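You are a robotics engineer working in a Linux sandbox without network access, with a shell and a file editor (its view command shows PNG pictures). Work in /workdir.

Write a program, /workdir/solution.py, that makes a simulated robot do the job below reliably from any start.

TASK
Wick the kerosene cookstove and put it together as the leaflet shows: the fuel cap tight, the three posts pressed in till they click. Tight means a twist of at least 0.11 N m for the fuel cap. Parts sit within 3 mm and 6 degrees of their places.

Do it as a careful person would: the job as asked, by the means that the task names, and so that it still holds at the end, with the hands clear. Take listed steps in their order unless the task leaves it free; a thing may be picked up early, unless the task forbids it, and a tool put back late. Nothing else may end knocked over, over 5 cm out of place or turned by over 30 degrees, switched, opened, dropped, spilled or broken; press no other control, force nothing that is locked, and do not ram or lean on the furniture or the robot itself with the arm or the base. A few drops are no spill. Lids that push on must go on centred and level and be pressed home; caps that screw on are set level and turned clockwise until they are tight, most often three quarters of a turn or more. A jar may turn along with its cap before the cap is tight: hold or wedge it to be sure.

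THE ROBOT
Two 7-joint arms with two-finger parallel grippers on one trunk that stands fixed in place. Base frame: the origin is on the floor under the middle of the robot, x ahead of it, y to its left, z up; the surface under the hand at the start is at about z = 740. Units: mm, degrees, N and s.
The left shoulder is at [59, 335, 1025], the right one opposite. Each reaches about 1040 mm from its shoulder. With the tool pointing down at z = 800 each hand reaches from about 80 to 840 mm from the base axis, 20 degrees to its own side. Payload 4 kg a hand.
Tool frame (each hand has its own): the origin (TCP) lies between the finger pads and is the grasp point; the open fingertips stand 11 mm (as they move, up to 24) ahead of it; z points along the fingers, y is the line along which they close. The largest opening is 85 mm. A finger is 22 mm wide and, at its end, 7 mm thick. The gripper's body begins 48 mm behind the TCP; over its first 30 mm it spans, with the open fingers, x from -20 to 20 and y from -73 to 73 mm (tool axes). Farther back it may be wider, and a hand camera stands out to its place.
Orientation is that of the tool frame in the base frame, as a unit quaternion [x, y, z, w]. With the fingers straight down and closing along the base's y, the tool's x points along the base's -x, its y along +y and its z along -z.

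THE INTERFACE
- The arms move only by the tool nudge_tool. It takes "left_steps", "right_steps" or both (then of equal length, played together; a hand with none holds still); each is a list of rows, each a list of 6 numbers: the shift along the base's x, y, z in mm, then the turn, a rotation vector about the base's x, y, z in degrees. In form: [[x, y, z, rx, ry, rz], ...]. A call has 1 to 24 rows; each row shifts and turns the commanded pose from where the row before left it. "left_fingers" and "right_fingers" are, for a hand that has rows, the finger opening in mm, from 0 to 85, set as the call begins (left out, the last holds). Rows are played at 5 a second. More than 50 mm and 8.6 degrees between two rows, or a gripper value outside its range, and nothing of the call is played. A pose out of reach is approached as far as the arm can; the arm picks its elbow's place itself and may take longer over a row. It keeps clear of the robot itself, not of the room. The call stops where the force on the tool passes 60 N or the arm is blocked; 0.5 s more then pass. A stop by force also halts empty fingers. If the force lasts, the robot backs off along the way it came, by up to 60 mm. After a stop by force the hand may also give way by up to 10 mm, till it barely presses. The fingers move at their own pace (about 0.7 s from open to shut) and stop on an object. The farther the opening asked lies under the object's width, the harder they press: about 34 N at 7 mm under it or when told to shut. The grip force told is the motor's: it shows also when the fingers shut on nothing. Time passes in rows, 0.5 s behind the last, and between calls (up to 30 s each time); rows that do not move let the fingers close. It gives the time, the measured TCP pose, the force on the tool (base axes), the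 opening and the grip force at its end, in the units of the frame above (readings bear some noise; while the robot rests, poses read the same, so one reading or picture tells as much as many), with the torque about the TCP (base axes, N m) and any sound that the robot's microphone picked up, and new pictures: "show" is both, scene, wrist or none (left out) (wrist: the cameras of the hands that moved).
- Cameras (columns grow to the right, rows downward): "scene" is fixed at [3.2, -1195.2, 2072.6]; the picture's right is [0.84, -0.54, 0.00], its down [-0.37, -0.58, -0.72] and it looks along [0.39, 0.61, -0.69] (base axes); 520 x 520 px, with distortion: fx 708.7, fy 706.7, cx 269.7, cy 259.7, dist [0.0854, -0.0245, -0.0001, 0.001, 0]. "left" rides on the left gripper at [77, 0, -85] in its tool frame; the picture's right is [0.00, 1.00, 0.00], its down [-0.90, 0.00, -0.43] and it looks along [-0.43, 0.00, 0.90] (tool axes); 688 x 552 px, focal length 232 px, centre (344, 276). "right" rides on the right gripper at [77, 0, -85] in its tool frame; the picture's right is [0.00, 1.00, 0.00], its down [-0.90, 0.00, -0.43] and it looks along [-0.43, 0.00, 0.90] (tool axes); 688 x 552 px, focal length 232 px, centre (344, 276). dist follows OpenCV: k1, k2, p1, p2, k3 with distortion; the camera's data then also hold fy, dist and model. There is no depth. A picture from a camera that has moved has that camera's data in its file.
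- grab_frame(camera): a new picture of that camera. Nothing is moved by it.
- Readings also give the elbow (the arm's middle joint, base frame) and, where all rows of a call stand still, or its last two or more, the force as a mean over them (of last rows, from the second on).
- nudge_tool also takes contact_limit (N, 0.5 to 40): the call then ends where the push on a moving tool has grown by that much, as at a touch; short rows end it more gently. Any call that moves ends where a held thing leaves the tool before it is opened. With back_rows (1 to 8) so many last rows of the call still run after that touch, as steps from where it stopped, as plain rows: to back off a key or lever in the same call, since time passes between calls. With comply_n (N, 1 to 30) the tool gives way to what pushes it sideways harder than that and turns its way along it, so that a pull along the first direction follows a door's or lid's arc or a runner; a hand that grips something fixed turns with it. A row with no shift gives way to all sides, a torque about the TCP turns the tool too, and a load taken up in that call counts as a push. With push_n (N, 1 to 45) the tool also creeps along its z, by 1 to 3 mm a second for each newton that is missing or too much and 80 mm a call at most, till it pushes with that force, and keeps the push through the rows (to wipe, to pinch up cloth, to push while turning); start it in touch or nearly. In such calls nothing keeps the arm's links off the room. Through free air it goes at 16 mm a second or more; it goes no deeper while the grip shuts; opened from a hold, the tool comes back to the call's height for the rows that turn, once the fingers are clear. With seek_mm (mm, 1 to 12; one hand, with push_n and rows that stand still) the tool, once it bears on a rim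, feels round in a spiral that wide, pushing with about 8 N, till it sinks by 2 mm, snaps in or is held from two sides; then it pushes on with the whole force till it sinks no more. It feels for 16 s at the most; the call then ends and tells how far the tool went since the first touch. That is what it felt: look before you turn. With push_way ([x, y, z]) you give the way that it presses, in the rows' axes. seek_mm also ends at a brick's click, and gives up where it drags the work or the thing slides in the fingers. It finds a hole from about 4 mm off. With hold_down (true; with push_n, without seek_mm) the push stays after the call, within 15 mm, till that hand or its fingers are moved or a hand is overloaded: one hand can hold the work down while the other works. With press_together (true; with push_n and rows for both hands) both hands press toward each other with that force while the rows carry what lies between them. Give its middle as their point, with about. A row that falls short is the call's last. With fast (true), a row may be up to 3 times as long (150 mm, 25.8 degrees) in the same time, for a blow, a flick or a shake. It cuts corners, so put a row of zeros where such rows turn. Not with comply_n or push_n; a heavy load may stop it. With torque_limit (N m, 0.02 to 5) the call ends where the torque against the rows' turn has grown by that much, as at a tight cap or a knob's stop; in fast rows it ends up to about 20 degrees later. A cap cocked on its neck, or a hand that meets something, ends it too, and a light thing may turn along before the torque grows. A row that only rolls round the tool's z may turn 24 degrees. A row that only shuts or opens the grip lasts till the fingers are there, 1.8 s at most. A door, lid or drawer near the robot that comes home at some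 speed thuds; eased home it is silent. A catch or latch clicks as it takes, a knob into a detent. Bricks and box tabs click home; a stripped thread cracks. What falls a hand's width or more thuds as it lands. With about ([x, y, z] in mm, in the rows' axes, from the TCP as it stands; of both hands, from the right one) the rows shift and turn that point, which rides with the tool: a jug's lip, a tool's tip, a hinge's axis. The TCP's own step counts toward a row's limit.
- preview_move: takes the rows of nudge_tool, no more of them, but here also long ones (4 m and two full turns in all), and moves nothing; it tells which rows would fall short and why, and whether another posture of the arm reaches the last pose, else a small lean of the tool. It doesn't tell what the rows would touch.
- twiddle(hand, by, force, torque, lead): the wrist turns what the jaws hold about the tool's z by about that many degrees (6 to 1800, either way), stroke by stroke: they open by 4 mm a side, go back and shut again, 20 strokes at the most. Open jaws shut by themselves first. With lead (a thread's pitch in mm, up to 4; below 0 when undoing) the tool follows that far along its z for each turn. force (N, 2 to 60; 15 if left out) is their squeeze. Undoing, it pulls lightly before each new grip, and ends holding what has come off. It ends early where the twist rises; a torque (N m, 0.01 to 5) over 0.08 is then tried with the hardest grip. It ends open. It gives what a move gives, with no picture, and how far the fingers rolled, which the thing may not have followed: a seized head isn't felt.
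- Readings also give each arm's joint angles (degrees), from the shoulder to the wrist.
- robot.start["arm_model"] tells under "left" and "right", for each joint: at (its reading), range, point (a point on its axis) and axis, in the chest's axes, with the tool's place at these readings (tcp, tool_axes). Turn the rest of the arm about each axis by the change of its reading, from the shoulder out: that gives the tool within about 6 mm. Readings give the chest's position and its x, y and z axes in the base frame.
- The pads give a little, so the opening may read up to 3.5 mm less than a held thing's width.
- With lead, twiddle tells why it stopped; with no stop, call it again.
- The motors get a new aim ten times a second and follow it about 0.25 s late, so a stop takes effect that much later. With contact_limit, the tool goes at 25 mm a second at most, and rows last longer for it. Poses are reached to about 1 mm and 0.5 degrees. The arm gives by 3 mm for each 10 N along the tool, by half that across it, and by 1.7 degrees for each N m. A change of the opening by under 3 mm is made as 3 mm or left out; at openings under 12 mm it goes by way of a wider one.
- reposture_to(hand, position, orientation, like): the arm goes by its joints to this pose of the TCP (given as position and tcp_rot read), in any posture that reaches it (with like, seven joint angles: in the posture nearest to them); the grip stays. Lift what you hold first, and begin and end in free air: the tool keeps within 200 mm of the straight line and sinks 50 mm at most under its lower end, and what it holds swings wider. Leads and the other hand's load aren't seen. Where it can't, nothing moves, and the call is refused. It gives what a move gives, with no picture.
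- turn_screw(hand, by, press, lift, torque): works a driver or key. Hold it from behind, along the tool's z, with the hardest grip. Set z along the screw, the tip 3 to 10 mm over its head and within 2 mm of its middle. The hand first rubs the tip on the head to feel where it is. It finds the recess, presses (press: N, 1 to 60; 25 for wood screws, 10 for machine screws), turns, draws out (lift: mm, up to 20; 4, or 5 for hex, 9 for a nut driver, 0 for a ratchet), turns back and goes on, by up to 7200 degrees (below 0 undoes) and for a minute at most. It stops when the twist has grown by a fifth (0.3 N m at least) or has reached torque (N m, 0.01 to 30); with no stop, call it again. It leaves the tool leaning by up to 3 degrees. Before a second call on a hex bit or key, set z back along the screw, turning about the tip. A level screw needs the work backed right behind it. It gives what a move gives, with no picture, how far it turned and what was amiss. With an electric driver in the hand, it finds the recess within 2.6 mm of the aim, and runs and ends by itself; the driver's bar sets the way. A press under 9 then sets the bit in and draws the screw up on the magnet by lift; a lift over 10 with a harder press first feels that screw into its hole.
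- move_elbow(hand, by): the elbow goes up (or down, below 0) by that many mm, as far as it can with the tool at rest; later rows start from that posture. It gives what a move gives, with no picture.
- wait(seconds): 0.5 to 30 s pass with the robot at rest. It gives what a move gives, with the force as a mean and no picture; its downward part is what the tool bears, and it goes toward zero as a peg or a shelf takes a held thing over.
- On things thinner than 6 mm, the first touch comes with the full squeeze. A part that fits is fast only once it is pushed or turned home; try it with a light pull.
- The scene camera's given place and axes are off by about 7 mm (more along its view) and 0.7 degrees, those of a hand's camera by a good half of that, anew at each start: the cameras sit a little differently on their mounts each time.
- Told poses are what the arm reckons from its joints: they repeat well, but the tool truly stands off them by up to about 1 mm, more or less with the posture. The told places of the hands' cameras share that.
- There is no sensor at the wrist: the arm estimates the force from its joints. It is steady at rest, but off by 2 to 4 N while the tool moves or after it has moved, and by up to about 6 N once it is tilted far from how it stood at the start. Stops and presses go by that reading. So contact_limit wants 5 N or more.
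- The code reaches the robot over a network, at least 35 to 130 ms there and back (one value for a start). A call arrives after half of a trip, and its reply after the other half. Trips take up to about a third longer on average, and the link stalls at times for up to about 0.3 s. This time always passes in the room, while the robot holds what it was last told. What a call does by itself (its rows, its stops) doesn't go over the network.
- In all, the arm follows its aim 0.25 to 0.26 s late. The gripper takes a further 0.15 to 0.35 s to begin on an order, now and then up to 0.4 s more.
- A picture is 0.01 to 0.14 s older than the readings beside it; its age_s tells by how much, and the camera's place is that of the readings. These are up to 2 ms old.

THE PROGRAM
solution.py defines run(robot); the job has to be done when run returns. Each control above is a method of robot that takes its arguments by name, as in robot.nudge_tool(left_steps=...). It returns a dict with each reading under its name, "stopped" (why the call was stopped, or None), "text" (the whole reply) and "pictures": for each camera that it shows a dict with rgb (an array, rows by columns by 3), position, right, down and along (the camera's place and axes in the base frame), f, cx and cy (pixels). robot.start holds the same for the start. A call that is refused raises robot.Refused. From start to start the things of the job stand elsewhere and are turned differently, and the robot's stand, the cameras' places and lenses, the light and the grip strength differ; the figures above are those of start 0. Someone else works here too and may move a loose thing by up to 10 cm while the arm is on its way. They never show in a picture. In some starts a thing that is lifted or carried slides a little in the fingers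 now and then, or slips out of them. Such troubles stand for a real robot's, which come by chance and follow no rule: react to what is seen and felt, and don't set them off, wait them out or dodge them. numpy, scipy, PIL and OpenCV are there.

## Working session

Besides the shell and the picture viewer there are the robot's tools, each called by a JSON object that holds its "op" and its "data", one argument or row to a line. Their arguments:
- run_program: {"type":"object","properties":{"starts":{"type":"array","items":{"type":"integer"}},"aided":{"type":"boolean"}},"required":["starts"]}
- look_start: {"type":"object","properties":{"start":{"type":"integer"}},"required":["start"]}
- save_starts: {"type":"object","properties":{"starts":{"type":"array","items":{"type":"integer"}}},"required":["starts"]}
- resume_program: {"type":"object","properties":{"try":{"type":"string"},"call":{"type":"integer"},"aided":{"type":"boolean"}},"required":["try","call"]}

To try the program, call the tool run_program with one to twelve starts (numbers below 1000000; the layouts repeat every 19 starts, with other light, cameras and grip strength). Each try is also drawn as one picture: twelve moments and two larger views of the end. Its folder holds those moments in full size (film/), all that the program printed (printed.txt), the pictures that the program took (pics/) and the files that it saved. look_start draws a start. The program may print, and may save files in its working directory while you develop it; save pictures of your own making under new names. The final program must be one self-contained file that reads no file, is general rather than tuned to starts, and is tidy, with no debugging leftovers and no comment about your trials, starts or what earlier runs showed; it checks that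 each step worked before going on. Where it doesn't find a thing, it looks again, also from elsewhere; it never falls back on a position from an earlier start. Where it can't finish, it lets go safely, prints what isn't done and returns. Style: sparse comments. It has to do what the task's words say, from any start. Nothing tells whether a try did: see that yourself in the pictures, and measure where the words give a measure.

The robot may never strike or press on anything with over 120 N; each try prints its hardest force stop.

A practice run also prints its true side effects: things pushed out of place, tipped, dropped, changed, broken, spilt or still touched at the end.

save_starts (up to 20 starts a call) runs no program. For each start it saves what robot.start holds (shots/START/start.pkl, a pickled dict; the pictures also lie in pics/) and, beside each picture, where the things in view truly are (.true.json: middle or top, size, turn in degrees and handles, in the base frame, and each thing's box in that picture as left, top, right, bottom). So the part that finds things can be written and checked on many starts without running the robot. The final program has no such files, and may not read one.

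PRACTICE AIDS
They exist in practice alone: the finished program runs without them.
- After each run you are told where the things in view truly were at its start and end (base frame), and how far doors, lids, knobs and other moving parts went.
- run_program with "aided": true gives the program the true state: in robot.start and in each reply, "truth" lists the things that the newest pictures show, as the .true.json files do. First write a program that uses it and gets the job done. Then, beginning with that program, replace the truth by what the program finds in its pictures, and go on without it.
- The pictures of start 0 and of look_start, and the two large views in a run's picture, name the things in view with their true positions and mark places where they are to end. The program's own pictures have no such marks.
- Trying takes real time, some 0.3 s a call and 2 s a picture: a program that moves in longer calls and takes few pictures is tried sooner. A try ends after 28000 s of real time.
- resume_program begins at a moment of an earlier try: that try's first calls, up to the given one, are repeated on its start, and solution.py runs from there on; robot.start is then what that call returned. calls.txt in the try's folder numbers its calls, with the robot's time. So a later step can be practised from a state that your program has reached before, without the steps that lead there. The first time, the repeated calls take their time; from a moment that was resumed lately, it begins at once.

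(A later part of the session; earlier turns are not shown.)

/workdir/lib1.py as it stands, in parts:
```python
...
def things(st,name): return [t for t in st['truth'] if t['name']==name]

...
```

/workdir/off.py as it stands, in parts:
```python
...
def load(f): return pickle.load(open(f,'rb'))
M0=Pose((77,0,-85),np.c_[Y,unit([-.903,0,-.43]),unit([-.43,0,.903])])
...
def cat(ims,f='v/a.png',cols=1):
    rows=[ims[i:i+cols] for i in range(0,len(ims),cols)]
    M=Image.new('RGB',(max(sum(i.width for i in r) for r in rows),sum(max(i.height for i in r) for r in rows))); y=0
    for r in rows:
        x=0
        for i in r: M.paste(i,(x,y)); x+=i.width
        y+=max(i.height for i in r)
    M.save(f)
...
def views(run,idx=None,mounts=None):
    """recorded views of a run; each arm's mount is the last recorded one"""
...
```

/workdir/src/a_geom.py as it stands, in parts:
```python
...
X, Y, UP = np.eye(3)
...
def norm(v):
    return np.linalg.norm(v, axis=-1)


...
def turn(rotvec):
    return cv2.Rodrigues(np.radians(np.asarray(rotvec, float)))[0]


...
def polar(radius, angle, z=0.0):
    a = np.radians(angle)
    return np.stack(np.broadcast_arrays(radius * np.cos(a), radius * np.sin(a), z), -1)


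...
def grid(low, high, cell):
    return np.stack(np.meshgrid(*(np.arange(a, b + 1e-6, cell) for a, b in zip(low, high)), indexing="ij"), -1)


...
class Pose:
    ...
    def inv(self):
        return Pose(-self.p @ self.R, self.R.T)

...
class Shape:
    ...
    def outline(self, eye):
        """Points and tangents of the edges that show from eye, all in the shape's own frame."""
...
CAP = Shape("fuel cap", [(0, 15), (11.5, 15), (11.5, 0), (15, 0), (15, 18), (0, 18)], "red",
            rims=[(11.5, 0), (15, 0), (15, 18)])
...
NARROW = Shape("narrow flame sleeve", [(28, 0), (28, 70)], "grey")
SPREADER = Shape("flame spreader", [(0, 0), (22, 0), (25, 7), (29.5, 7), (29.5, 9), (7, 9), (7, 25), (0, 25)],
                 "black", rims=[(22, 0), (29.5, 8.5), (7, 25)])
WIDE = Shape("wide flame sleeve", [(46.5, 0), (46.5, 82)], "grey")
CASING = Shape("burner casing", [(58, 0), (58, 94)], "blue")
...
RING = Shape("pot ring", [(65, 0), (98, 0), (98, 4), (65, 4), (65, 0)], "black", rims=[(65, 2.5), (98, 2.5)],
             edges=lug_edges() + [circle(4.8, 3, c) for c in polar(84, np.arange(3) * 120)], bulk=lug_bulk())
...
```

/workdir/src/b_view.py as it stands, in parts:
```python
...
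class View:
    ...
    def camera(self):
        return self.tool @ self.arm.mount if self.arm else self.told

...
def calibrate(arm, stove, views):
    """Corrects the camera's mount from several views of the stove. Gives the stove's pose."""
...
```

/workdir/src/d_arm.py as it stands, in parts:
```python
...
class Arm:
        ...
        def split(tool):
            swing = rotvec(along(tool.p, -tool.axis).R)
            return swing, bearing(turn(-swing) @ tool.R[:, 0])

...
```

{"op": "run_program", "data": {
  "starts": [19,20,21,22,23,26,27,31,32,33,34,36],
  "aided": true
}}

```text
start 19: the program ran to its end; ended at 71 s after 43 calls; force stops 0; side effects: none; picture: runs/009_start19/film.png
truly, at the start (base frame, mm): cotton wick middle [595.0, 105.0, 781.0], turned -90.0 degrees; cotton wick middle [595.0, 153.0, 781.0], turned -90.0 degrees; cotton wick middle [595.0, 201.0, 781.0], turned -90.0 degrees; cotton wick middle [595.0, 249.0, 781.0], turned -90.0 degrees; cotton wick middle [547.0, 105.0, 781.0], turned -90.0 degrees; cotton wick middle [547.0, 153.0, 781.0], turned -90.0 degrees; cotton wick middle [547.0, 201.0, 781.0], turned -90.0 degrees; cotton wick middle [547.0, 249.0, 781.0], turned -90.0 degrees; narrow flame sleeve middle [497.0, -213.0, 782.0], turned -106.0 degrees; flame spreader middle [659.0, -239.0, 764.0], turned -8.0 degrees; wide flame sleeve middle [760.0, -450.0, 793.0], turned 65.0 degrees; burner casing middle [778.0, -255.0, 799.0], turned -90.0 degrees; pot ring middle [715.0, 209.0, 764.0], turned -89.0 degrees; fuel cap middle [591.0, -420.0, 761.0], turned -116.0 degrees; stove post middle [565.0, -220.0, 820.0], turned -90.0 degrees; stove post middle [565.0, -280.0, 820.0], turned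 -90.0 degrees
truly, at the end (base frame, mm): cotton wick middle [595.0, 105.0, 781.0], turned -90.0 degrees; cotton wick middle [595.0, 153.0, 781.0], turned -90.0 degrees; cotton wick middle [595.0, 201.0, 781.0], turned -90.0 degrees; cotton wick middle [595.0, 249.0, 781.0], turned -90.0 degrees; cotton wick middle [547.0, 105.0, 781.0], turned -90.0 degrees; cotton wick middle [547.0, 153.0, 781.0], turned -90.0 degrees; cotton wick middle [547.0, 201.0, 781.0], turned -90.0 degrees; cotton wick middle [547.0, 249.0, 781.0], turned -90.0 degrees; narrow flame sleeve middle [497.0, -213.0, 782.0], turned -106.0 degrees; flame spreader middle [659.0, -239.0, 764.0], turned -8.0 degrees; wide flame sleeve middle [760.0, -450.0, 793.0], turned 65.0 degrees; burner casing middle [778.0, -255.0, 799.0], turned -90.0 degrees; pot ring middle [715.0, 209.0, 764.0], turned -89.0 degrees; fuel cap middle [591.0, -420.0, 761.0], turned -116.0 degrees; stove post middle [565.0, -220.0, 820.0], turned -90.0 degrees; stove post middle [565.0, -280.0, 820.0], turned -90.0 degrees
left [674.3 -59.7 752. ] ax[0. 0. 1.] yaw-0.2 [-1.2 -4.3 -4.1] [-0.73 -0.03  0.15] [0.65 0.64 0.7  0.7  0.66]
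right [675.3 -60.2 752. ] ax[0. 0. 1.] yaw0.1 [-2.3 -1.8 -2.7] [-0.62 -0.04  0.04] [0.59 0.62 0.55 0.68 0.59]

start 20: the program ran to its end; ended at 73 s after 44 calls; force stops 0; side effects: none; picture: runs/009_start20/film.png
truly, at the start (base frame, mm): cotton wick middle [595.0, 205.0, 781.0], turned -90.0 degrees; cotton wick middle [595.0, 253.0, 781.0], turned -90.0 degrees; cotton wick middle [595.0, 301.0, 781.0], turned -90.0 degrees; cotton wick middle [595.0, 349.0, 781.0], turned -90.0 degrees; cotton wick middle [547.0, 205.0, 781.0], turned -90.0 degrees; cotton wick middle [547.0, 253.0, 781.0], turned -90.0 degrees; cotton wick middle [547.0, 301.0, 781.0], turned -90.0 degrees; cotton wick middle [547.0, 349.0, 781.0], turned -90.0 degrees; narrow flame sleeve middle [588.0, -332.0, 787.0], turned 91.0 degrees; flame spreader middle [669.0, -312.0, 764.0], turned -167.0 degrees; wide flame sleeve middle [797.0, -337.0, 793.0], turned 164.0 degrees; burner casing middle [778.0, -155.0, 799.0], turned -90.0 degrees; pot ring middle [735.0, 300.0, 764.0], turned -90.0 degrees; fuel cap middle [509.0, -264.0, 756.0], turned -62.0 degrees; stove post middle [565.0, -120.0, 820.0], turned -90.0 degrees; stove post middle [565.0, -180.0, 820.0], turned -90.0 degrees
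truly, at the end (base frame, mm): cotton wick middle [595.0, 205.0, 781.0], turned -90.0 degrees; cotton wick middle [595.0, 253.0, 781.0], turned -90.0 degrees; cotton wick middle [595.0, 301.0, 781.0], turned -90.0 degrees; cotton wick middle [595.0, 349.0, 781.0], turned -90.0 degrees; cotton wick middle [547.0, 205.0, 781.0], turned -90.0 degrees; cotton wick middle [547.0, 253.0, 781.0], turned -90.0 degrees; cotton wick middle [547.0, 301.0, 781.0], turned -90.0 degrees; cotton wick middle [547.0, 349.0, 781.0], turned -90.0 degrees; narrow flame sleeve middle [588.0, -332.0, 787.0], turned 91.0 degrees; flame spreader middle [669.0, -312.0, 764.0], turned -167.0 degrees; wide flame sleeve middle [797.0, -337.0, 793.0], turned 164.0 degrees; burner casing middle [778.0, -155.0, 799.0], turned -90.0 degrees; pot ring middle [735.0, 300.0, 764.0], turned -90.0 degrees; fuel cap middle [509.0, -264.0, 756.0], turned -62.0 degrees; stove post middle [565.0, -120.0, 820.0], turned -90.0 degrees; stove post middle [565.0, -180.0, 820.0], turned -90.0 degrees
left [674.9  39.6 752. ] ax[0. 0. 1.] yaw0.2 [-1.   2.1 -1.6] [-0.26  0.19 -0.15] [0.73 0.75 0.76 0.77 0.71]
right [675.2  39.4 752. ] ax[0. 0. 1.] yaw0.1 [ 5.7  4.7 10. ] [-0.42 -0.16 -0.2 ] [0.66 0.66 0.69 0.72 0.68]

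start 21: the program ran to its end; ended at 69 s after 43 calls; force stops 0; side effects: none; picture: runs/009_start21/film.png
truly, at the start (base frame, mm): cotton wick middle [645.0, 155.0, 781.0], turned -90.0 degrees; cotton wick middle [645.0, 203.0, 781.0], turned -90.0 degrees; cotton wick middle [645.0, 251.0, 781.0], turned -90.0 degrees; cotton wick middle [645.0, 299.0, 781.0], turned -90.0 degrees; cotton wick middle [597.0, 155.0, 781.0], turned -90.0 degrees; cotton wick middle [597.0, 203.0, 781.0], turned -90.0 degrees; cotton wick middle [597.0, 251.0, 781.0], turned -90.0 degrees; cotton wick middle [597.0, 299.0, 781.0], turned -90.0 degrees; narrow flame sleeve middle [650.0, -405.0, 787.0], turned -9.0 degrees; flame spreader middle [710.0, -280.0, 764.0], turned -90.0 degrees; wide flame sleeve middle [869.0, -345.0, 793.0], turned -70.0 degrees; burner casing middle [828.0, -205.0, 799.0], turned -90.0 degrees; pot ring middle [785.0, 250.0, 764.0], turned -90.0 degrees; fuel cap middle [515.0, -315.0, 749.0], turned -11.0 degrees; stove post middle [615.0, -170.0, 820.0], turned -90.0 degrees; stove post middle [615.0, -230.0, 820.0], turned -90.0 degrees
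truly, at the end (base frame, mm): cotton wick middle [645.0, 155.0, 781.0], turned -90.0 degrees; cotton wick middle [645.0, 203.0, 781.0], turned -90.0 degrees; cotton wick middle [645.0, 251.0, 781.0], turned -90.0 degrees; cotton wick middle [645.0, 299.0, 781.0], turned -90.0 degrees; cotton wick middle [597.0, 155.0, 781.0], turned -90.0 degrees; cotton wick middle [597.0, 203.0, 781.0], turned -90.0 degrees; cotton wick middle [597.0, 251.0, 781.0], turned -90.0 degrees; cotton wick middle [597.0, 299.0, 781.0], turned -90.0 degrees; narrow flame sleeve middle [650.0, -405.0, 787.0], turned -9.0 degrees; flame spreader middle [710.0, -280.0, 764.0], turned -90.0 degrees; wide flame sleeve middle [869.0, -345.0, 793.0], turned -70.0 degrees; burner casing middle [828.0, -205.0, 799.0], turned -90.0 degrees; pot ring middle [785.0, 250.0, 764.0], turned -90.0 degrees; fuel cap middle [515.0, -315.0, 749.0], turned -11.0 degrees; stove post middle [615.0, -170.0, 820.0], turned -90.0 degrees; stove post middle [615.0, -230.0, 820.0], turned -90.0 degrees
left [725.5 -10.  752. ] ax[0. 0. 1.] yaw-0.3 [ 1.2  1.4 11.5] [0.1  0.79 0.46] [0.59 0.63 0.66 0.65 0.61]
right [725.  -10.2 752. ] ax[0. 0. 1.] yaw0.0 [ 3.5 -0.4  2.1] [-0.27  0.38  0.05] [0.66 0.69 0.72 0.73 0.67]

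start 22: the program ran to its end; ended at 71 s after 44 calls; force stops 0; side effects: none; picture: runs/009_start22/film.png
truly, at the start (base frame, mm): cotton wick middle [545.0, 55.0, 781.0], turned -90.0 degrees; cotton wick middle [545.0, 103.0, 781.0], turned -90.0 degrees; cotton wick middle [545.0, 151.0, 781.0], turned -90.0 degrees; cotton wick middle [545.0, 199.0, 781.0], turned -90.0 degrees; cotton wick middle [497.0, 55.0, 781.0], turned -90.0 degrees; cotton wick middle [497.0, 103.0, 781.0], turned -90.0 degrees; cotton wick middle [497.0, 151.0, 781.0], turned -90.0 degrees; cotton wick middle [497.0, 199.0, 781.0], turned -90.0 degrees; narrow flame sleeve middle [482.0, -464.0, 787.0], turned 114.0 degrees; flame spreader middle [571.0, -401.0, 764.0], turned -180.0 degrees; wide flame sleeve middle [774.0, -443.0, 793.0], turned -101.0 degrees; burner casing middle [728.0, -305.0, 799.0], turned -90.0 degrees; pot ring middle [685.0, 150.0, 764.0], turned -90.0 degrees; fuel cap middle [545.0, -556.0, 749.0], turned 100.0 degrees; stove post middle [515.0, -270.0, 820.0], turned -90.0 degrees; stove post middle [515.0, -330.0, 820.0], turned -90.0 degrees
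truly, at the end (base frame, mm): cotton wick middle [545.0, 55.0, 781.0], turned -90.0 degrees; cotton wick middle [545.0, 103.0, 781.0], turned -90.0 degrees; cotton wick middle [545.0, 151.0, 781.0], turned -90.0 degrees; cotton wick middle [545.0, 199.0, 781.0], turned -90.0 degrees; cotton wick middle [497.0, 55.0, 781.0], turned -90.0 degrees; cotton wick middle [497.0, 103.0, 781.0], turned -90.0 degrees; cotton wick middle [497.0, 151.0, 781.0], turned -90.0 degrees; cotton wick middle [497.0, 199.0, 781.0], turned -90.0 degrees; narrow flame sleeve middle [482.0, -464.0, 787.0], turned 114.0 degrees; flame spreader middle [571.0, -401.0, 764.0], turned -180.0 degrees; wide flame sleeve middle [774.0, -443.0, 793.0], turned -101.0 degrees; burner casing middle [728.0, -305.0, 799.0], turned -90.0 degrees; pot ring middle [685.0, 150.0, 764.0], turned -90.0 degrees; fuel cap middle [545.0, -556.0, 749.0], turned 100.0 degrees; stove post middle [515.0, -270.0, 820.0], turned -90.0 degrees; stove post middle [515.0, -330.0, 820.0], turned -90.0 degrees
left [ 625.  -109.1  752. ] ax[0. 0. 1.] yaw0.1 [-0.5 -4.9  2.2] [ 0.18  0.32 -0.17] [0.62 0.69 0.72 0.7  0.66]
right [ 625.3 -110.3  752. ] ax[0. 0. 1.] yaw0.0 [-0.4 -5.4 -6.1] [-0.44  0.17 -0.  ] [0.61 0.63 0.69 0.72 0.66]

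start 23: the program ran to its end; ended at 74 s after 46 calls; force stops 0; side effects: none; picture: runs/009_start23/film.png
truly, at the start (base frame, mm): cotton wick middle [545.0, 155.0, 781.0], turned -90.0 degrees; cotton wick middle [545.0, 203.0, 781.0], turned -90.0 degrees; cotton wick middle [545.0, 251.0, 781.0], turned -90.0 degrees; cotton wick middle [545.0, 299.0, 781.0], turned -90.0 degrees; cotton wick middle [497.0, 155.0, 781.0], turned -90.0 degrees; cotton wick middle [497.0, 203.0, 781.0], turned -90.0 degrees; cotton wick middle [497.0, 251.0, 781.0], turned -90.0 degrees; cotton wick middle [497.0, 299.0, 781.0], turned -90.0 degrees; narrow flame sleeve middle [615.0, -190.0, 787.0], turned -90.0 degrees; flame spreader middle [458.0, -111.0, 760.0], turned 85.0 degrees; wide flame sleeve middle [801.0, -405.0, 788.0], turned 55.0 degrees; burner casing middle [728.0, -205.0, 799.0], turned -90.0 degrees; pot ring middle [670.0, 310.0, 764.0], turned -176.0 degrees; fuel cap middle [641.0, -354.0, 761.0], turned -26.0 degrees; stove post middle [515.0, -170.0, 820.0], turned -90.0 degrees; stove post middle [515.0, -230.0, 820.0], turned -90.0 degrees
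truly, at the end (base frame, mm): cotton wick middle [545.0, 155.0, 781.0], turned -90.0 degrees; cotton wick middle [545.0, 203.0, 781.0], turned -90.0 degrees; cotton wick middle [545.0, 251.0, 781.0], turned -90.0 degrees; cotton wick middle [545.0, 299.0, 781.0], turned -90.0 degrees; cotton wick middle [497.0, 155.0, 781.0], turned -90.0 degrees; cotton wick middle [497.0, 203.0, 781.0], turned -90.0 degrees; cotton wick middle [497.0, 251.0, 781.0], turned -90.0 degrees; cotton wick middle [497.0, 299.0, 781.0], turned -90.0 degrees; narrow flame sleeve middle [615.0, -190.0, 787.0], turned -90.0 degrees; flame spreader middle [458.0, -111.0, 760.0], turned 85.0 degrees; wide flame sleeve middle [801.0, -405.0, 788.0], turned 55.0 degrees; burner casing middle [728.0, -205.0, 799.0], turned -90.0 degrees; pot ring middle [670.0, 310.0, 764.0], turned -176.0 degrees; fuel cap middle [641.0, -354.0, 761.0], turned -26.0 degrees; stove post middle [515.0, -170.0, 820.0], turned -90.0 degrees; stove post middle [515.0, -230.0, 820.0], turned -90.0 degrees
left [625.3 -10.7 752. ] ax[0. 0. 1.] yaw-0.3 [ 0.5 -4.  -4.4] [0.31 0.09 0.23] [0.58 0.6  0.68 0.67 0.63]
right [625.  -10.3 752. ] ax[0. 0. 1.] yaw-0.1 [ 0.8 -0.8 -1.4] [-0.13  0.11  0.12] [0.57 0.57 0.63 0.66 0.61]

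start 26: the program ran to its end; ended at 73 s after 45 calls; force stops 0; side effects: none; picture: runs/009_start26/film.png
truly, at the start (base frame, mm): cotton wick middle [545.0, 155.0, 781.0], turned -90.0 degrees; cotton wick middle [545.0, 203.0, 781.0], turned -90.0 degrees; cotton wick middle [545.0, 251.0, 781.0], turned -90.0 degrees; cotton wick middle [545.0, 299.0, 781.0], turned -90.0 degrees; cotton wick middle [497.0, 155.0, 781.0], turned -90.0 degrees; cotton wick middle [497.0, 203.0, 781.0], turned -90.0 degrees; cotton wick middle [497.0, 251.0, 781.0], turned -90.0 degrees; cotton wick middle [497.0, 299.0, 781.0], turned -90.0 degrees; narrow flame sleeve middle [612.0, -374.0, 787.0], turned -3.0 degrees; flame spreader middle [488.0, -367.0, 764.0], turned -42.0 degrees; wide flame sleeve middle [772.0, -357.0, 793.0], turned -115.0 degrees; burner casing middle [728.0, -205.0, 799.0], turned -90.0 degrees; pot ring middle [730.0, 318.0, 764.0], turned 87.0 degrees; fuel cap middle [459.0, -193.0, 756.0], turned -178.0 degrees; stove post middle [515.0, -170.0, 820.0], turned -90.0 degrees; stove post middle [515.0, -230.0, 820.0], turned -90.0 degrees
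truly, at the end (base frame, mm): cotton wick middle [545.0, 155.0, 781.0], turned -90.0 degrees; cotton wick middle [545.0, 203.0, 781.0], turned -90.0 degrees; cotton wick middle [545.0, 251.0, 781.0], turned -90.0 degrees; cotton wick middle [545.0, 299.0, 781.0], turned -90.0 degrees; cotton wick middle [497.0, 155.0, 781.0], turned -90.0 degrees; cotton wick middle [497.0, 203.0, 781.0], turned -90.0 degrees; cotton wick middle [497.0, 251.0, 781.0], turned -90.0 degrees; cotton wick middle [497.0, 299.0, 781.0], turned -90.0 degrees; narrow flame sleeve middle [612.0, -374.0, 787.0], turned -3.0 degrees; flame spreader middle [488.0, -367.0, 764.0], turned -42.0 degrees; wide flame sleeve middle [772.0, -357.0, 793.0], turned -115.0 degrees; burner casing middle [728.0, -205.0, 799.0], turned -90.0 degrees; pot ring middle [730.0, 318.0, 764.0], turned 87.0 degrees; fuel cap middle [459.0, -193.0, 756.0], turned -178.0 degrees; stove post middle [515.0, -170.0, 820.0], turned -90.0 degrees; stove post middle [515.0, -230.0, 820.0], turned -90.0 degrees
left [625.3 -10.2 752. ] ax[0. 0. 1.] yaw0.1 [ 1.   0.6 -4.1] [-0.11  0.29  0.17] [0.66 0.71 0.72 0.74 0.7 ]
right [625.4  -9.4 752. ] ax[0. 0. 1.] yaw-0.0 [-2.  -0.2 -4.5] [-0.73 -0.    0.06] [0.66 0.63 0.69 0.74 0.66]

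start 27: the program ran to its end; ended at 76 s after 46 calls; force stops 0; side effects: none; picture: runs/009_start27/film.png
truly, at the start (base frame, mm): cotton wick middle [595.0, 255.0, 781.0], turned -90.0 degrees; cotton wick middle [595.0, 303.0, 781.0], turned -90.0 degrees; cotton wick middle [595.0, 351.0, 781.0], turned -90.0 degrees; cotton wick middle [595.0, 399.0, 781.0], turned -90.0 degrees; cotton wick middle [547.0, 255.0, 781.0], turned -90.0 degrees; cotton wick middle [547.0, 303.0, 781.0], turned -90.0 degrees; cotton wick middle [547.0, 351.0, 781.0], turned -90.0 degrees; cotton wick middle [547.0, 399.0, 781.0], turned -90.0 degrees; narrow flame sleeve middle [499.0, 177.0, 782.0], turned 23.0 degrees; flame spreader middle [543.0, -286.0, 764.0], turned -42.0 degrees; wide flame sleeve middle [799.0, -268.0, 793.0], turned 149.0 degrees; burner casing middle [778.0, -105.0, 799.0], turned -90.0 degrees; pot ring middle [735.0, 350.0, 764.0], turned -90.0 degrees; fuel cap middle [633.0, -211.0, 761.0], turned -25.0 degrees; stove post middle [565.0, -70.0, 820.0], turned -90.0 degrees; stove post middle [565.0, -130.0, 820.0], turned -90.0 degrees
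truly, at the end (base frame, mm): cotton wick middle [595.0, 255.0, 781.0], turned -90.0 degrees; cotton wick middle [595.0, 303.0, 781.0], turned -90.0 degrees; cotton wick middle [595.0, 351.0, 781.0], turned -90.0 degrees; cotton wick middle [595.0, 399.0, 781.0], turned -90.0 degrees; cotton wick middle [547.0, 255.0, 781.0], turned -90.0 degrees; cotton wick middle [547.0, 303.0, 781.0], turned -90.0 degrees; cotton wick middle [547.0, 351.0, 781.0], turned -90.0 degrees; cotton wick middle [547.0, 399.0, 781.0], turned -90.0 degrees; narrow flame sleeve middle [499.0, 177.0, 782.0], turned 23.0 degrees; flame spreader middle [543.0, -286.0, 764.0], turned -42.0 degrees; wide flame sleeve middle [799.0, -268.0, 793.0], turned 149.0 degrees; burner casing middle [778.0, -105.0, 799.0], turned -90.0 degrees; pot ring middle [735.0, 350.0, 764.0], turned -90.0 degrees; fuel cap middle [633.0, -211.0, 761.0], turned -25.0 degrees; stove post middle [565.0, -70.0, 820.0], turned -90.0 degrees; stove post middle [565.0, -130.0, 820.0], turned -90.0 degrees
left [675.2  90.  752. ] ax[0. 0. 1.] yaw-0.1 [-0.6 -0.6 -7.6] [-0.48  0.29  0.25] [0.71 0.74 0.76 0.75 0.7 ]
right [675.2  89.6 752. ] ax[0. 0. 1.] yaw0.2 [ 0.3  3.2 -3.4] [ 0.07 -0.48 -0.2 ] [0.7  0.71 0.72 0.75 0.7 ]

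start 31: the program ran to its end; ended at 70 s after 44 calls; force stops 0; side effects: none; picture: runs/009_start31/film.png
truly, at the start (base frame, mm): cotton wick middle [645.0, 205.0, 781.0], turned -90.0 degrees; cotton wick middle [645.0, 253.0, 781.0], turned -90.0 degrees; cotton wick middle [645.0, 301.0, 781.0], turned -90.0 degrees; cotton wick middle [645.0, 349.0, 781.0], turned -90.0 degrees; cotton wick middle [597.0, 205.0, 781.0], turned -90.0 degrees; cotton wick middle [597.0, 253.0, 781.0], turned -90.0 degrees; cotton wick middle [597.0, 301.0, 781.0], turned -90.0 degrees; cotton wick middle [597.0, 349.0, 781.0], turned -90.0 degrees; narrow flame sleeve middle [673.0, -136.0, 787.0], turned 28.0 degrees; flame spreader middle [585.0, -309.0, 764.0], turned 95.0 degrees; wide flame sleeve middle [806.0, -352.0, 793.0], turned 25.0 degrees; burner casing middle [828.0, -155.0, 799.0], turned -90.0 degrees; pot ring middle [785.0, 300.0, 764.0], turned -90.0 degrees; fuel cap middle [699.0, -372.0, 755.0], turned 149.0 degrees; stove post middle [615.0, -120.0, 820.0], turned -90.0 degrees; stove post middle [615.0, -180.0, 820.0], turned -90.0 degrees
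truly, at the end (base frame, mm): cotton wick middle [645.0, 205.0, 781.0], turned -90.0 degrees; cotton wick middle [645.0, 253.0, 781.0], turned -90.0 degrees; cotton wick middle [645.0, 301.0, 781.0], turned -90.0 degrees; cotton wick middle [645.0, 349.0, 781.0], turned -90.0 degrees; cotton wick middle [597.0, 205.0, 781.0], turned -90.0 degrees; cotton wick middle [597.0, 253.0, 781.0], turned -90.0 degrees; cotton wick middle [597.0, 301.0, 781.0], turned -90.0 degrees; cotton wick middle [597.0, 349.0, 781.0], turned -90.0 degrees; narrow flame sleeve middle [673.0, -136.0, 787.0], turned 28.0 degrees; flame spreader middle [585.0, -309.0, 764.0], turned 95.0 degrees; wide flame sleeve middle [806.0, -352.0, 793.0], turned 25.0 degrees; burner casing middle [828.0, -155.0, 799.0], turned -90.0 degrees; pot ring middle [785.0, 300.0, 764.0], turned -90.0 degrees; fuel cap middle [699.0, -372.0, 755.0], turned 149.0 degrees; stove post middle [615.0, -120.0, 820.0], turned -90.0 degrees; stove post middle [615.0, -180.0, 820.0], turned -90.0 degrees
left [725.3  40.3 752. ] ax[0. 0. 1.] yaw-0.2 [ 2.9  1.3 -3.9] [-0.73 -0.24  0.19] [0.66 0.69 0.7  0.75 0.66]
right [725.1  40.  752. ] ax[0. 0. 1.] yaw0.2 [-0.4 -1.8 -1.4] [-0.41 -0.28  0.11] [0.61 0.63 0.67 0.74 0.66]

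start 32: the program ran to its end; ended at 74 s after 45 calls; force stops 0; side effects: none; picture: runs/009_start32/film.png
truly, at the start (base frame, mm): cotton wick middle [545.0, 55.0, 781.0], turned -90.0 degrees; cotton wick middle [545.0, 103.0, 781.0], turned -90.0 degrees; cotton wick middle [545.0, 151.0, 781.0], turned -90.0 degrees; cotton wick middle [545.0, 199.0, 781.0], turned -90.0 degrees; cotton wick middle [497.0, 55.0, 781.0], turned -90.0 degrees; cotton wick middle [497.0, 103.0, 781.0], turned -90.0 degrees; cotton wick middle [497.0, 151.0, 781.0], turned -90.0 degrees; cotton wick middle [497.0, 199.0, 781.0], turned -90.0 degrees; narrow flame sleeve middle [413.0, -152.0, 767.0], turned 95.0 degrees; flame spreader middle [603.0, -281.0, 764.0], turned 128.0 degrees; wide flame sleeve middle [734.0, -470.0, 793.0], turned 94.0 degrees; burner casing middle [728.0, -305.0, 799.0], turned -90.0 degrees; pot ring middle [703.0, 248.0, 764.0], turned 118.0 degrees; fuel cap middle [653.0, -497.0, 761.0], turned -114.0 degrees; stove post middle [515.0, -270.0, 820.0], turned -90.0 degrees; stove post middle [515.0, -330.0, 820.0], turned -90.0 degrees
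truly, at the end (base frame, mm): cotton wick middle [545.0, 55.0, 781.0], turned -90.0 degrees; cotton wick middle [545.0, 103.0, 781.0], turned -90.0 degrees; cotton wick middle [545.0, 151.0, 781.0], turned -90.0 degrees; cotton wick middle [545.0, 199.0, 781.0], turned -90.0 degrees; cotton wick middle [497.0, 55.0, 781.0], turned -90.0 degrees; cotton wick middle [497.0, 103.0, 781.0], turned -90.0 degrees; cotton wick middle [497.0, 151.0, 781.0], turned -90.0 degrees; cotton wick middle [497.0, 199.0, 781.0], turned -90.0 degrees; narrow flame sleeve middle [413.0, -152.0, 767.0], turned 95.0 degrees; flame spreader middle [603.0, -281.0, 764.0], turned 128.0 degrees; wide flame sleeve middle [734.0, -470.0, 793.0], turned 94.0 degrees; burner casing middle [728.0, -305.0, 799.0], turned -90.0 degrees; pot ring middle [703.0, 248.0, 764.0], turned 118.0 degrees; fuel cap middle [653.0, -497.0, 761.0], turned -114.0 degrees; stove post middle [515.0, -270.0, 820.0], turned -90.0 degrees; stove post middle [515.0, -330.0, 820.0], turned -90.0 degrees
left [ 626.  -110.3  752. ] ax[0. 0. 1.] yaw0.1 [-0.6 -1.   1.3] [-0.   -0.05  0.28] [0.66 0.71 0.72 0.74 0.68]
right [ 624.8 -109.9  752. ] ax[0. 0. 1.] yaw0.3 [-1.2 -0.2 -0.7] [ 0.09 -0.14  0.01] [0.67 0.67 0.68 0.78 0.7 ]

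start 33: the program ran to its end; ended at 73 s after 45 calls; force stops 0; side effects: none; picture: runs/009_start33/film.png
truly, at the start (base frame, mm): cotton wick middle [595.0, 55.0, 781.0], turned -90.0 degrees; cotton wick middle [595.0, 103.0, 781.0], turned -90.0 degrees; cotton wick middle [595.0, 151.0, 781.0], turned -90.0 degrees; cotton wick middle [595.0, 199.0, 781.0], turned -90.0 degrees; cotton wick middle [547.0, 55.0, 781.0], turned -90.0 degrees; cotton wick middle [547.0, 103.0, 781.0], turned -90.0 degrees; cotton wick middle [547.0, 151.0, 781.0], turned -90.0 degrees; cotton wick middle [547.0, 199.0, 781.0], turned -90.0 degrees; narrow flame sleeve middle [691.0, -507.0, 787.0], turned -176.0 degrees; flame spreader middle [580.0, -484.0, 764.0], turned -109.0 degrees; wide flame sleeve middle [805.0, -521.0, 789.0], turned 21.0 degrees; burner casing middle [778.0, -305.0, 799.0], turned -90.0 degrees; pot ring middle [769.0, 234.0, 764.0], turned 9.0 degrees; fuel cap middle [733.0, -411.0, 761.0], turned 100.0 degrees; stove post middle [565.0, -270.0, 820.0], turned -90.0 degrees; stove post middle [565.0, -330.0, 820.0], turned -90.0 degrees
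truly, at the end (base frame, mm): cotton wick middle [595.0, 55.0, 781.0], turned -90.0 degrees; cotton wick middle [595.0, 103.0, 781.0], turned -90.0 degrees; cotton wick middle [595.0, 151.0, 781.0], turned -90.0 degrees; cotton wick middle [595.0, 199.0, 781.0], turned -90.0 degrees; cotton wick middle [547.0, 55.0, 781.0], turned -90.0 degrees; cotton wick middle [547.0, 103.0, 781.0], turned -90.0 degrees; cotton wick middle [547.0, 151.0, 781.0], turned -90.0 degrees; cotton wick middle [547.0, 199.0, 781.0], turned -90.0 degrees; narrow flame sleeve middle [691.0, -507.0, 787.0], turned -176.0 degrees; flame spreader middle [580.0, -484.0, 764.0], turned -109.0 degrees; wide flame sleeve middle [805.0, -521.0, 789.0], turned 21.0 degrees; burner casing middle [778.0, -305.0, 799.0], turned -90.0 degrees; pot ring middle [769.0, 234.0, 764.0], turned 9.0 degrees; fuel cap middle [733.0, -411.0, 761.0], turned 100.0 degrees; stove post middle [565.0, -270.0, 820.0], turned -90.0 degrees; stove post middle [565.0, -330.0, 820.0], turned -90.0 degrees
left [ 675.1 -110.   752. ] ax[0. 0. 1.] yaw0.0 [-1.5  0.5 -9.2] [-0.33  0.01 -0.22] [0.56 0.6  0.65 0.64 0.56]
right [ 676.9 -109.6  752. ] ax[0. 0. 1.] yaw-0.0 [-3.6  0.6  1.4] [-0.36  0.08  0.02] [0.6  0.61 0.67 0.7  0.65]

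start 34: the program ran to its end; ended at 68 s after 42 calls; force stops 0; side effects: none; picture: runs/009_start34/film.png
truly, at the start (base frame, mm): cotton wick middle [645.0, 205.0, 781.0], turned -90.0 degrees; cotton wick middle [645.0, 253.0, 781.0], turned -90.0 degrees; cotton wick middle [645.0, 301.0, 781.0], turned -90.0 degrees; cotton wick middle [645.0, 349.0, 781.0], turned -90.0 degrees; cotton wick middle [597.0, 205.0, 781.0], turned -90.0 degrees; cotton wick middle [597.0, 253.0, 781.0], turned -90.0 degrees; cotton wick middle [597.0, 301.0, 781.0], turned -90.0 degrees; cotton wick middle [597.0, 349.0, 781.0], turned -90.0 degrees; narrow flame sleeve middle [715.0, -140.0, 787.0], turned -90.0 degrees; flame spreader middle [899.0, -308.0, 761.0], turned 119.0 degrees; wide flame sleeve middle [718.0, -379.0, 790.0], turned -171.0 degrees; burner casing middle [828.0, -155.0, 799.0], turned -90.0 degrees; pot ring middle [785.0, 300.0, 764.0], turned -90.0 degrees; fuel cap middle [593.0, -337.0, 761.0], turned -149.0 degrees; stove post middle [615.0, -120.0, 820.0], turned -90.0 degrees; stove post middle [615.0, -180.0, 820.0], turned -90.0 degrees
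truly, at the end (base frame, mm): cotton wick middle [645.0, 205.0, 781.0], turned -90.0 degrees; cotton wick middle [645.0, 253.0, 781.0], turned -90.0 degrees; cotton wick middle [645.0, 301.0, 781.0], turned -90.0 degrees; cotton wick middle [645.0, 349.0, 781.0], turned -90.0 degrees; cotton wick middle [597.0, 205.0, 781.0], turned -90.0 degrees; cotton wick middle [597.0, 253.0, 781.0], turned -90.0 degrees; cotton wick middle [597.0, 301.0, 781.0], turned -90.0 degrees; cotton wick middle [597.0, 349.0, 781.0], turned -90.0 degrees; narrow flame sleeve middle [715.0, -140.0, 787.0], turned -90.0 degrees; flame spreader middle [899.0, -308.0, 761.0], turned 119.0 degrees; wide flame sleeve middle [718.0, -379.0, 790.0], turned -171.0 degrees; burner casing middle [828.0, -155.0, 799.0], turned -90.0 degrees; pot ring middle [785.0, 300.0, 764.0], turned -90.0 degrees; fuel cap middle [593.0, -337.0, 761.0], turned -149.0 degrees; stove post middle [615.0, -120.0, 820.0], turned -90.0 degrees; stove post middle [615.0, -180.0, 820.0], turned -90.0 degrees
left [724.6  40.5 752. ] ax[0. 0. 1.] yaw0.1 [-3.4 -0.6 -4.7] [-0.7   0.01 -0.03] [0.72 0.77 0.76 0.77 0.74]
right [725.2  40.4 752. ] ax[0. 0. 1.] yaw0.1 [ 0.6  0.9 -3.5] [ 0.38 -0.11 -0.05] [0.59 0.68 0.69 0.73 0.67]

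start 36: the program ran to its end; ended at 75 s after 44 calls; force stops 0; side effects: none; picture: runs/009_start36/film.png
truly, at the start (base frame, mm): cotton wick middle [645.0, 155.0, 781.0], turned -90.0 degrees; cotton wick middle [645.0, 203.0, 781.0], turned -90.0 degrees; cotton wick middle [645.0, 251.0, 781.0], turned -90.0 degrees; cotton wick middle [645.0, 299.0, 781.0], turned -90.0 degrees; cotton wick middle [597.0, 155.0, 781.0], turned -90.0 degrees; cotton wick middle [597.0, 203.0, 781.0], turned -90.0 degrees; cotton wick middle [597.0, 251.0, 781.0], turned -90.0 degrees; cotton wick middle [597.0, 299.0, 781.0], turned -90.0 degrees; narrow flame sleeve middle [673.0, -256.0, 787.0], turned -128.0 degrees; flame spreader middle [556.0, -338.0, 760.0], turned -92.0 degrees; wide flame sleeve middle [659.0, -424.0, 791.0], turned -104.0 degrees; burner casing middle [828.0, -205.0, 799.0], turned -90.0 degrees; pot ring middle [785.0, 250.0, 764.0], turned -90.0 degrees; fuel cap middle [575.0, -218.0, 761.0], turned -91.0 degrees; stove post middle [615.0, -170.0, 820.0], turned -90.0 degrees; stove post middle [615.0, -230.0, 820.0], turned -90.0 degrees
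truly, at the end (base frame, mm): cotton wick middle [645.0, 155.0, 781.0], turned -90.0 degrees; cotton wick middle [645.0, 203.0, 781.0], turned -90.0 degrees; cotton wick middle [645.0, 251.0, 781.0], turned -90.0 degrees; cotton wick middle [645.0, 299.0, 781.0], turned -90.0 degrees; cotton wick middle [597.0, 155.0, 781.0], turned -90.0 degrees; cotton wick middle [597.0, 203.0, 781.0], turned -90.0 degrees; cotton wick middle [597.0, 251.0, 781.0], turned -90.0 degrees; cotton wick middle [597.0, 299.0, 781.0], turned -90.0 degrees; narrow flame sleeve middle [673.0, -256.0, 787.0], turned -128.0 degrees; flame spreader middle [556.0, -338.0, 760.0], turned -92.0 degrees; wide flame sleeve middle [659.0, -424.0, 791.0], turned -104.0 degrees; burner casing middle [828.0, -205.0, 799.0], turned -90.0 degrees; pot ring middle [785.0, 250.0, 764.0], turned -90.0 degrees; fuel cap middle [575.0, -218.0, 761.0], turned -91.0 degrees; stove post middle [615.0, -170.0, 820.0], turned -90.0 degrees; stove post middle [615.0, -230.0, 820.0], turned -90.0 degrees
left [725.8  -9.3 752. ] ax[0. 0. 1.] yaw0.2 [ 1.1 -1.9  2.2] [ 0.05  0.2  -0.06] [0.64 0.69 0.74 0.72 0.65]
right [725.1  -9.8 752. ] ax[0. 0. 1.] yaw0.0 [-1.1 -3.8 -4.4] [-0.59  0.04 -0.16] [0.62 0.66 0.71 0.72 0.65]
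```

```bash
cd /workdir; cat >> off.py <<'E'
RUNS=sorted(glob.glob('/workdir/runs/00[89]_start*'),key=lambda r:int(r.split('start')[1])%19)
def survey(run):
    V=views(run); st=load(run+'/start.pkl'); things={}
    for t in st['truth']+[t for v in V.values() for t in v.truth or []]: things[(t['name'],tuple(np.round(np.array(t['centre'])/8)) if t['name'] in('cotton wick','stove post') else 0)]=t
    T=np.r_[np.array([t['centre'] for t in things.values() if 'wick' in t['name']]).min(0)[:2]+(128,-165),752]
    if '008_start18' in run: calibrate(V[10].arm.__setattr__('mount',M0) or V[10].arm,Pose(T),[V[k] for k in range(10,15)])
    return V,Pose(T),list(things.values())
E
python - <<'E'
from off import *
ims=[]
for r in RUNS[:12]:
    V=views(r,(16,)); ims.append(Image.fromarray(V[16].rgb).crop((120,60,560,400)))
cat(ims,cols=4)
V,S,th=survey(RUNS[0]); print(len(th),th[0])
E
```

```text
16 {'name': 'cotton wick', 'centre': [595.0, 105.0, 781.0], 'size': [8.0, 8.0, 58.0], 'yaw': -90.0, 'tilt': 0, 'foot_top_z': [752.0, 810.0]}
```

View /workdir/v/a.png

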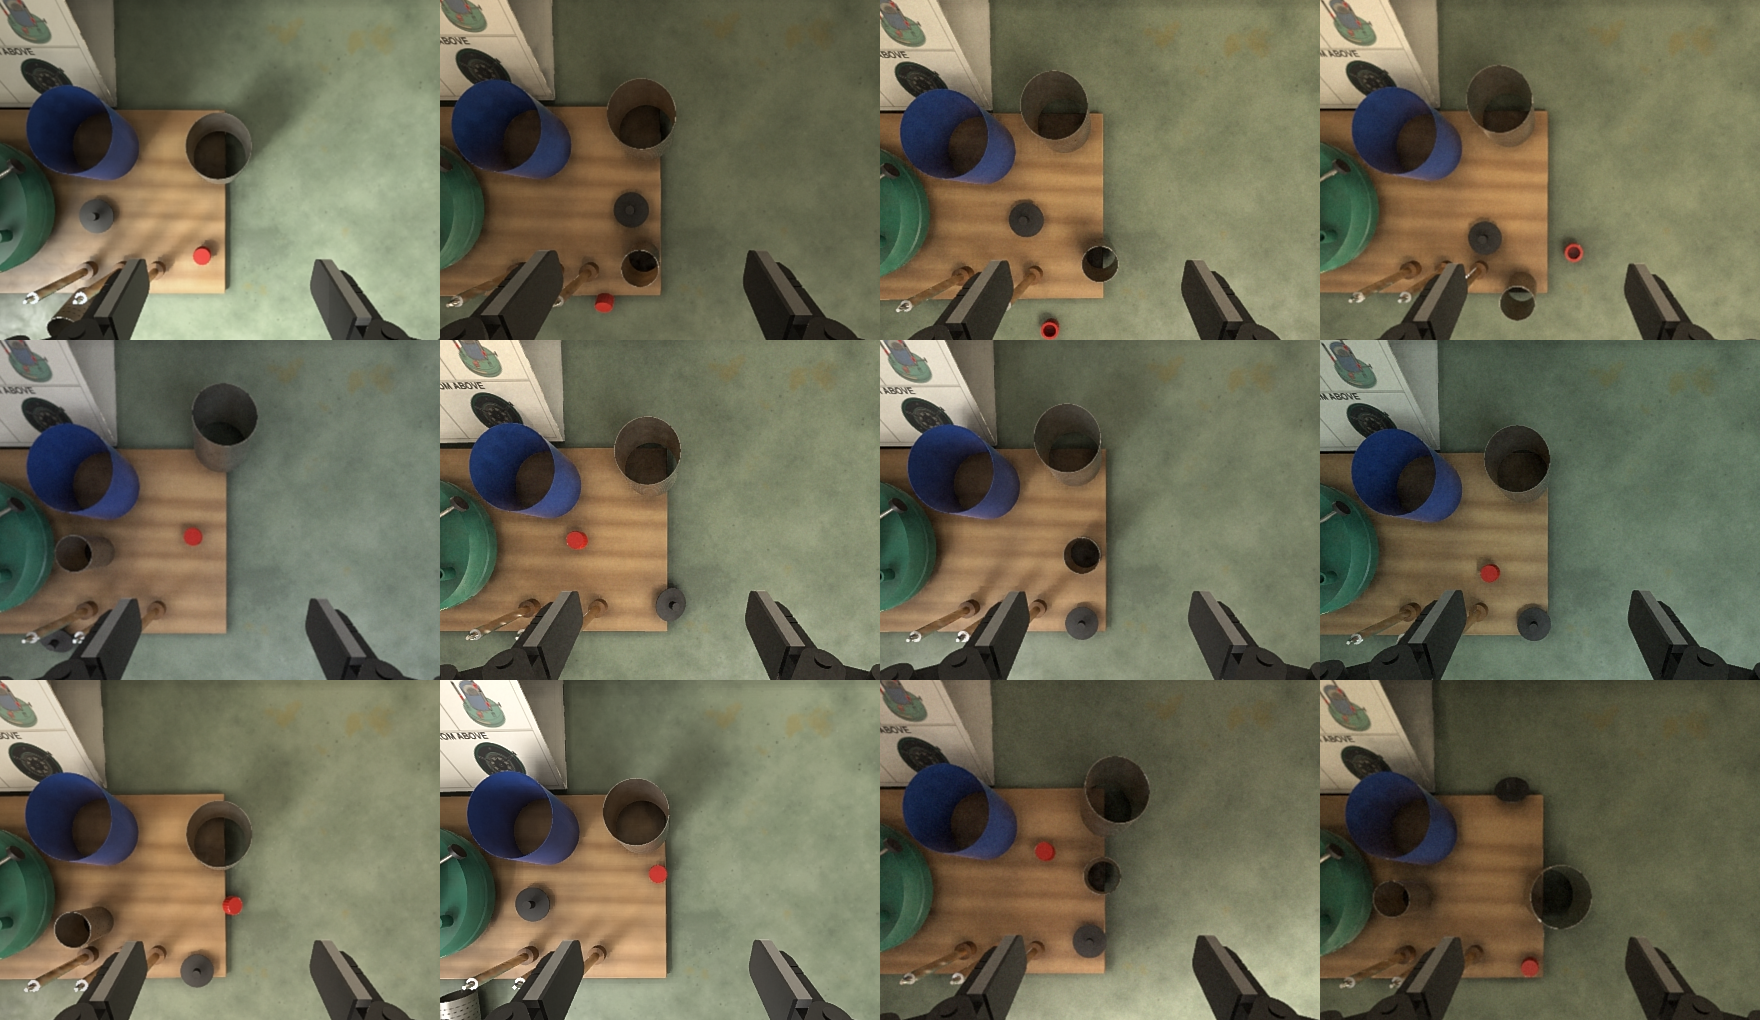

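```bash
cd /workdir; cat >> src/c_find.py <<'E'


class EdgeMap:
    """The edges of several views laid on level planes; they agree on the plane where they truly lie."""
    CELL, RISE = 2.5, 5.0

    def __init__(self, views, low, high):
        self.views, self.levels = views, {}
        self.places = grid((*low, 0), (*high, 0), self.CELL)[:, :, 0].astype(np.float32)

    def level(self, k):
        """Each cell's edge direction, as the cosine and sine of twice its angle, scaled by its strength."""
        if k not in self.levels:
            z, size = k * self.RISE, self.places.shape[1::-1]
            total, weights = 0, 0.02
            for view in self.views:
                to_camera = view.camera.inv
                plane = np.c_[to_camera.R[:, 1::-1] * self.CELL, to_camera(self.places[0, 0] + UP * z)]
                warp = np.vstack([plane[:2] * view.focal[:, None] + np.outer(view.centre, plane[2]), plane[2]])
                tones, free = (cv2.warpPerspective(image, warp, size, flags=cv2.WARP_INVERSE_MAP | cv2.INTER_LINEAR)
                               for image in (view.tones, view.free))
                gx, gy = (cv2.Sobel(tones, -1, *order, ksize=1) for order in ((0, 1), (1, 0)))
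                xx, yy, xy = (cv2.transform(a * b, np.ones((1, 3))) for a, b in ((gx, gx), (gy, gy), (gx, gy)))
                ray = self.places + np.float32(UP * z - view.camera.p)
                steep = ray[..., 2] ** 2 / np.einsum("ijk,ijk->ij", ray, ray)
                weight = cv2.erode(free, None) * steep ** 2 * (ray @ np.float32(view.camera.axis) > 0)
                total = total + np.array([xx - yy, 2 * xy]) * (weight / (xx + yy + 0.02))
                weights = weights + weight
            self.levels[k] = [cv2.GaussianBlur(part, (0, 0), 0.7) for part in total / weights]
        return self.levels[k]

    def score(self, shape, rest):
        """How well the shape's outline from above fits at each cell; rest is its pose over the origin."""
        points, tangents = shape.outline(rest.inv(UP * 5000))
        points, tangents = rest(points), tangents @ rest.R.T
        every = np.linspace(0, len(points) - 1, min(len(points), 70)).astype(int)
        cells = np.rint(points[every] / (self.CELL, self.CELL, self.RISE)).astype(int)
        total = np.zeros(self.places.shape[:2], np.float32)
        rows, columns = total.shape
        for (i, j, k), (tx, ty, _) in zip(cells, tangents[every].tolist()):
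            source = np.s_[max(i, 0):rows + min(i, 0), max(j, 0):columns + min(j, 0)]
            target = np.s_[max(-i, 0):rows - max(i, 0), max(-j, 0):columns - max(j, 0)]
            cos, sin = self.level(k)
            total[target] += (ty * ty - tx * tx) * cos[source] - 2 * tx * ty * sin[source]
        return total / ((tangents[every, :2] ** 2).sum() + 4)

    def peaks(self, shape, rests, allowed, count):
        """The likeliest poses of the shape, at different places."""
        scores = np.array([self.score(shape, rest) for rest in rests])
        best = np.where(allowed, scores.max(0), -1)
        for _ in range(count):
            i, j = np.unravel_index(np.argmax(best), best.shape)
            yield rests[np.argmax(scores[:, i, j])] + self.places[i, j], best[i, j]
            best[norm(self.places - self.places[i, j]) < 20] = -1


def resting(shape, tilt, floors):
    """The shape's poses at a tilt in all directions, with its middle over the origin."""
    if tilt % 180:
        turns = [turn(polar(tilt, a)) for a in range(0, 360, 15 if tilt == 90 else 45)]
    else:
        turns = [turn(X * tilt) @ turn(UP * a) for a in range(0, 120 if shape is RING else 1, 10)]
    return [Pose(-(R @ shape.middle) * (1, 1, 0) + UP * (floor - (shape.skin @ R[2]).min()), R)
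            for R in turns for floor in floors]
E
cat > t3.py <<'E'
from off import *
import sys
NAMES={'fuel cap':CAP,'narrow flame sleeve':NARROW,'wide flame sleeve':WIDE,'burner casing':CASING,'flame spreader':SPREADER,'pot ring':RING}
for run in RUNS:
    V,S,th=survey(run); W=[V[k] for k in (1,6,7,8,9,10,15,16,17,18)]; t=time.time()
    E=EdgeMap(W,S.p[:2]+(-330,-600),S.p[:2]+(300,560)); rel=E.places-S.p
    ok=(norm(rel[...,:2])>118)&~((rel[...,0]>180)&(abs(rel[...,1])<215))
    out=[]
    for x in th:
        sh=NAMES.get(x['name'])
        if not sh: continue
        rests=resting(sh,0,(740,752))
        if sh in (CAP,SPREADER): rests+=resting(sh,28,(740,))
        if sh in (NARROW,WIDE): rests+=resting(sh,15,(740,))
        if sh is CAP: rests+=resting(sh,180,(740,752))
        if sh is NARROW: rests+=resting(sh,90,(740,))[:12]
        P=list(E.peaks(sh,rests,ok,6)); d=[norm(p(sh.middle)-x['centre']) for p,_ in P]; k=int(np.argmin(d))
        out.append(f"{sh.name[:6]} t{x['tilt']} #{k} d{d[k]:.0f} {P[k][1]:.2f}/{max(s for i,(p,s) in enumerate(P) if i!=k):.2f}")
    print(run[-7:],round(time.time()-t,1),' | '.join(out))
E
python t3.py
```

```text
start19 1.4 narrow t18 #0 d3 0.39/0.28 | flame  t0 #0 d2 0.51/0.25 | wide f t0 #0 d2 0.47/0.34 | burner t0 #0 d2 0.61/0.19 | pot ri t0 #0 d1 0.43/0.16 | fuel c t0 #0 d1 0.60/0.28
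start20 1.3 narrow t0 #0 d1 0.45/0.29 | flame  t0 #0 d2 0.59/0.29 | wide f t0 #0 d2 0.42/0.32 | burner t0 #0 d2 0.58/0.20 | pot ri t0 #0 d0 0.42/0.16 | fuel c t32 #0 d5 0.48/0.30
start21 1.2 narrow t0 #0 d0 0.50/0.29 | flame  t0 #0 d0 0.57/0.28 | wide f t0 #0 d3 0.41/0.34 | burner t0 #0 d2 0.62/0.19 | pot ri t0 #0 d0 0.48/0.14 | fuel c t180 #0 d2 0.74/0.30
start22 1.3 narrow t0 #0 d1 0.48/0.29 | flame  t0 #0 d2 0.54/0.29 | wide f t0 #0 d1 0.39/0.33 | burner t0 #0 d2 0.65/0.18 | pot ri t0 #0 d0 0.46/0.16 | fuel c t180 #0 d2 0.77/0.30
start23 1.2 narrow t0 #0 d0 0.44/0.26 | flame  t24 #0 d8 0.41/0.24 | wide f t9 #0 d6 0.34/0.33 | burner t0 #0 d2 0.62/0.20 | pot ri t0 #0 d0 0.43/0.15 | fuel c t0 #0 d1 0.67/0.32
_start5 1.2 narrow t90 #0 d1 0.35/0.28 | flame  t27 #0 d9 0.41/0.24 | wide f t0 #0 d3 0.42/0.32 | burner t0 #0 d2 0.63/0.19 | pot ri t0 #0 d1 0.47/0.15 | fuel c t0 #0 d2 0.61/0.29
start26 1.2 narrow t0 #0 d1 0.52/0.31 | flame  t0 #0 d2 0.51/0.30 | wide f t0 #0 d3 0.40/0.32 | burner t0 #0 d2 0.66/0.19 | pot ri t0 #0 d0 0.41/0.16 | fuel c t31 #0 d2 0.57/0.28
start27 1.3 narrow t19 #0 d2 0.40/0.32 | flame  t0 #0 d2 0.48/0.21 | wide f t0 #0 d2 0.44/0.32 | burner t0 #0 d2 0.63/0.18 | pot ri t0 #0 d0 0.49/0.14 | fuel c t0 #0 d2 0.67/0.30
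start31 1.3 narrow t0 #0 d2 0.43/0.31 | flame  t0 #0 d3 0.51/0.26 | wide f t0 #0 d2 0.43/0.35 | burner t0 #0 d2 0.62/0.21 | pot ri t0 #0 d0 0.46/0.16 | fuel c t31 #0 d1 0.60/0.29
start32 1.2 narrow t90 #0 d6 0.30/0.27 | flame  t0 #0 d3 0.52/0.21 | wide f t0 #0 d1 0.41/0.34 | burner t0 #0 d2 0.64/0.19 | pot ri t0 #0 d2 0.40/0.17 | fuel c t0 #0 d1 0.64/0.27
start33 1.3 narrow t0 #0 d4 0.47/0.29 | flame  t0 #0 d3 0.51/0.29 | wide f t12 #0 d3 0.35/0.32 | burner t0 #0 d4 0.64/0.20 | pot ri t0 #0 d1 0.42/0.14 | fuel c t0 #0 d2 0.62/0.29
start34 1.2 narrow t0 #0 d0 0.40/0.28 | flame  t28 #0 d1 0.40/0.26 | wide f t12 #0 d3 0.40/0.31 | burner t0 #0 d2 0.63/0.19 | pot ri t0 #0 d0 0.45/0.15 | fuel c t0 #0 d1 0.62/0.28
start36 1.3 narrow t0 #0 d1 0.47/0.28 | flame  t21 #0 d2 0.44/0.26 | wide f t14 #0 d2 0.44/0.34 | burner t0 #0 d2 0.65/0.19 | pot ri t0 #0 d2 0.49/0.17 | fuel c t0 #0 d0 0.59/0.29
start18 1.3 narrow t0 #0 d2 0.38/0.28 | flame  t0 #0 d0 0.55/0.24 | wide f t9 #0 d6 0.34/0.33 | burner t0 #0 d2 0.61/0.20 | pot ri t0 #0 d0 0.44/0.15 | fuel c t0 #0 d3 0.40/0.27
```

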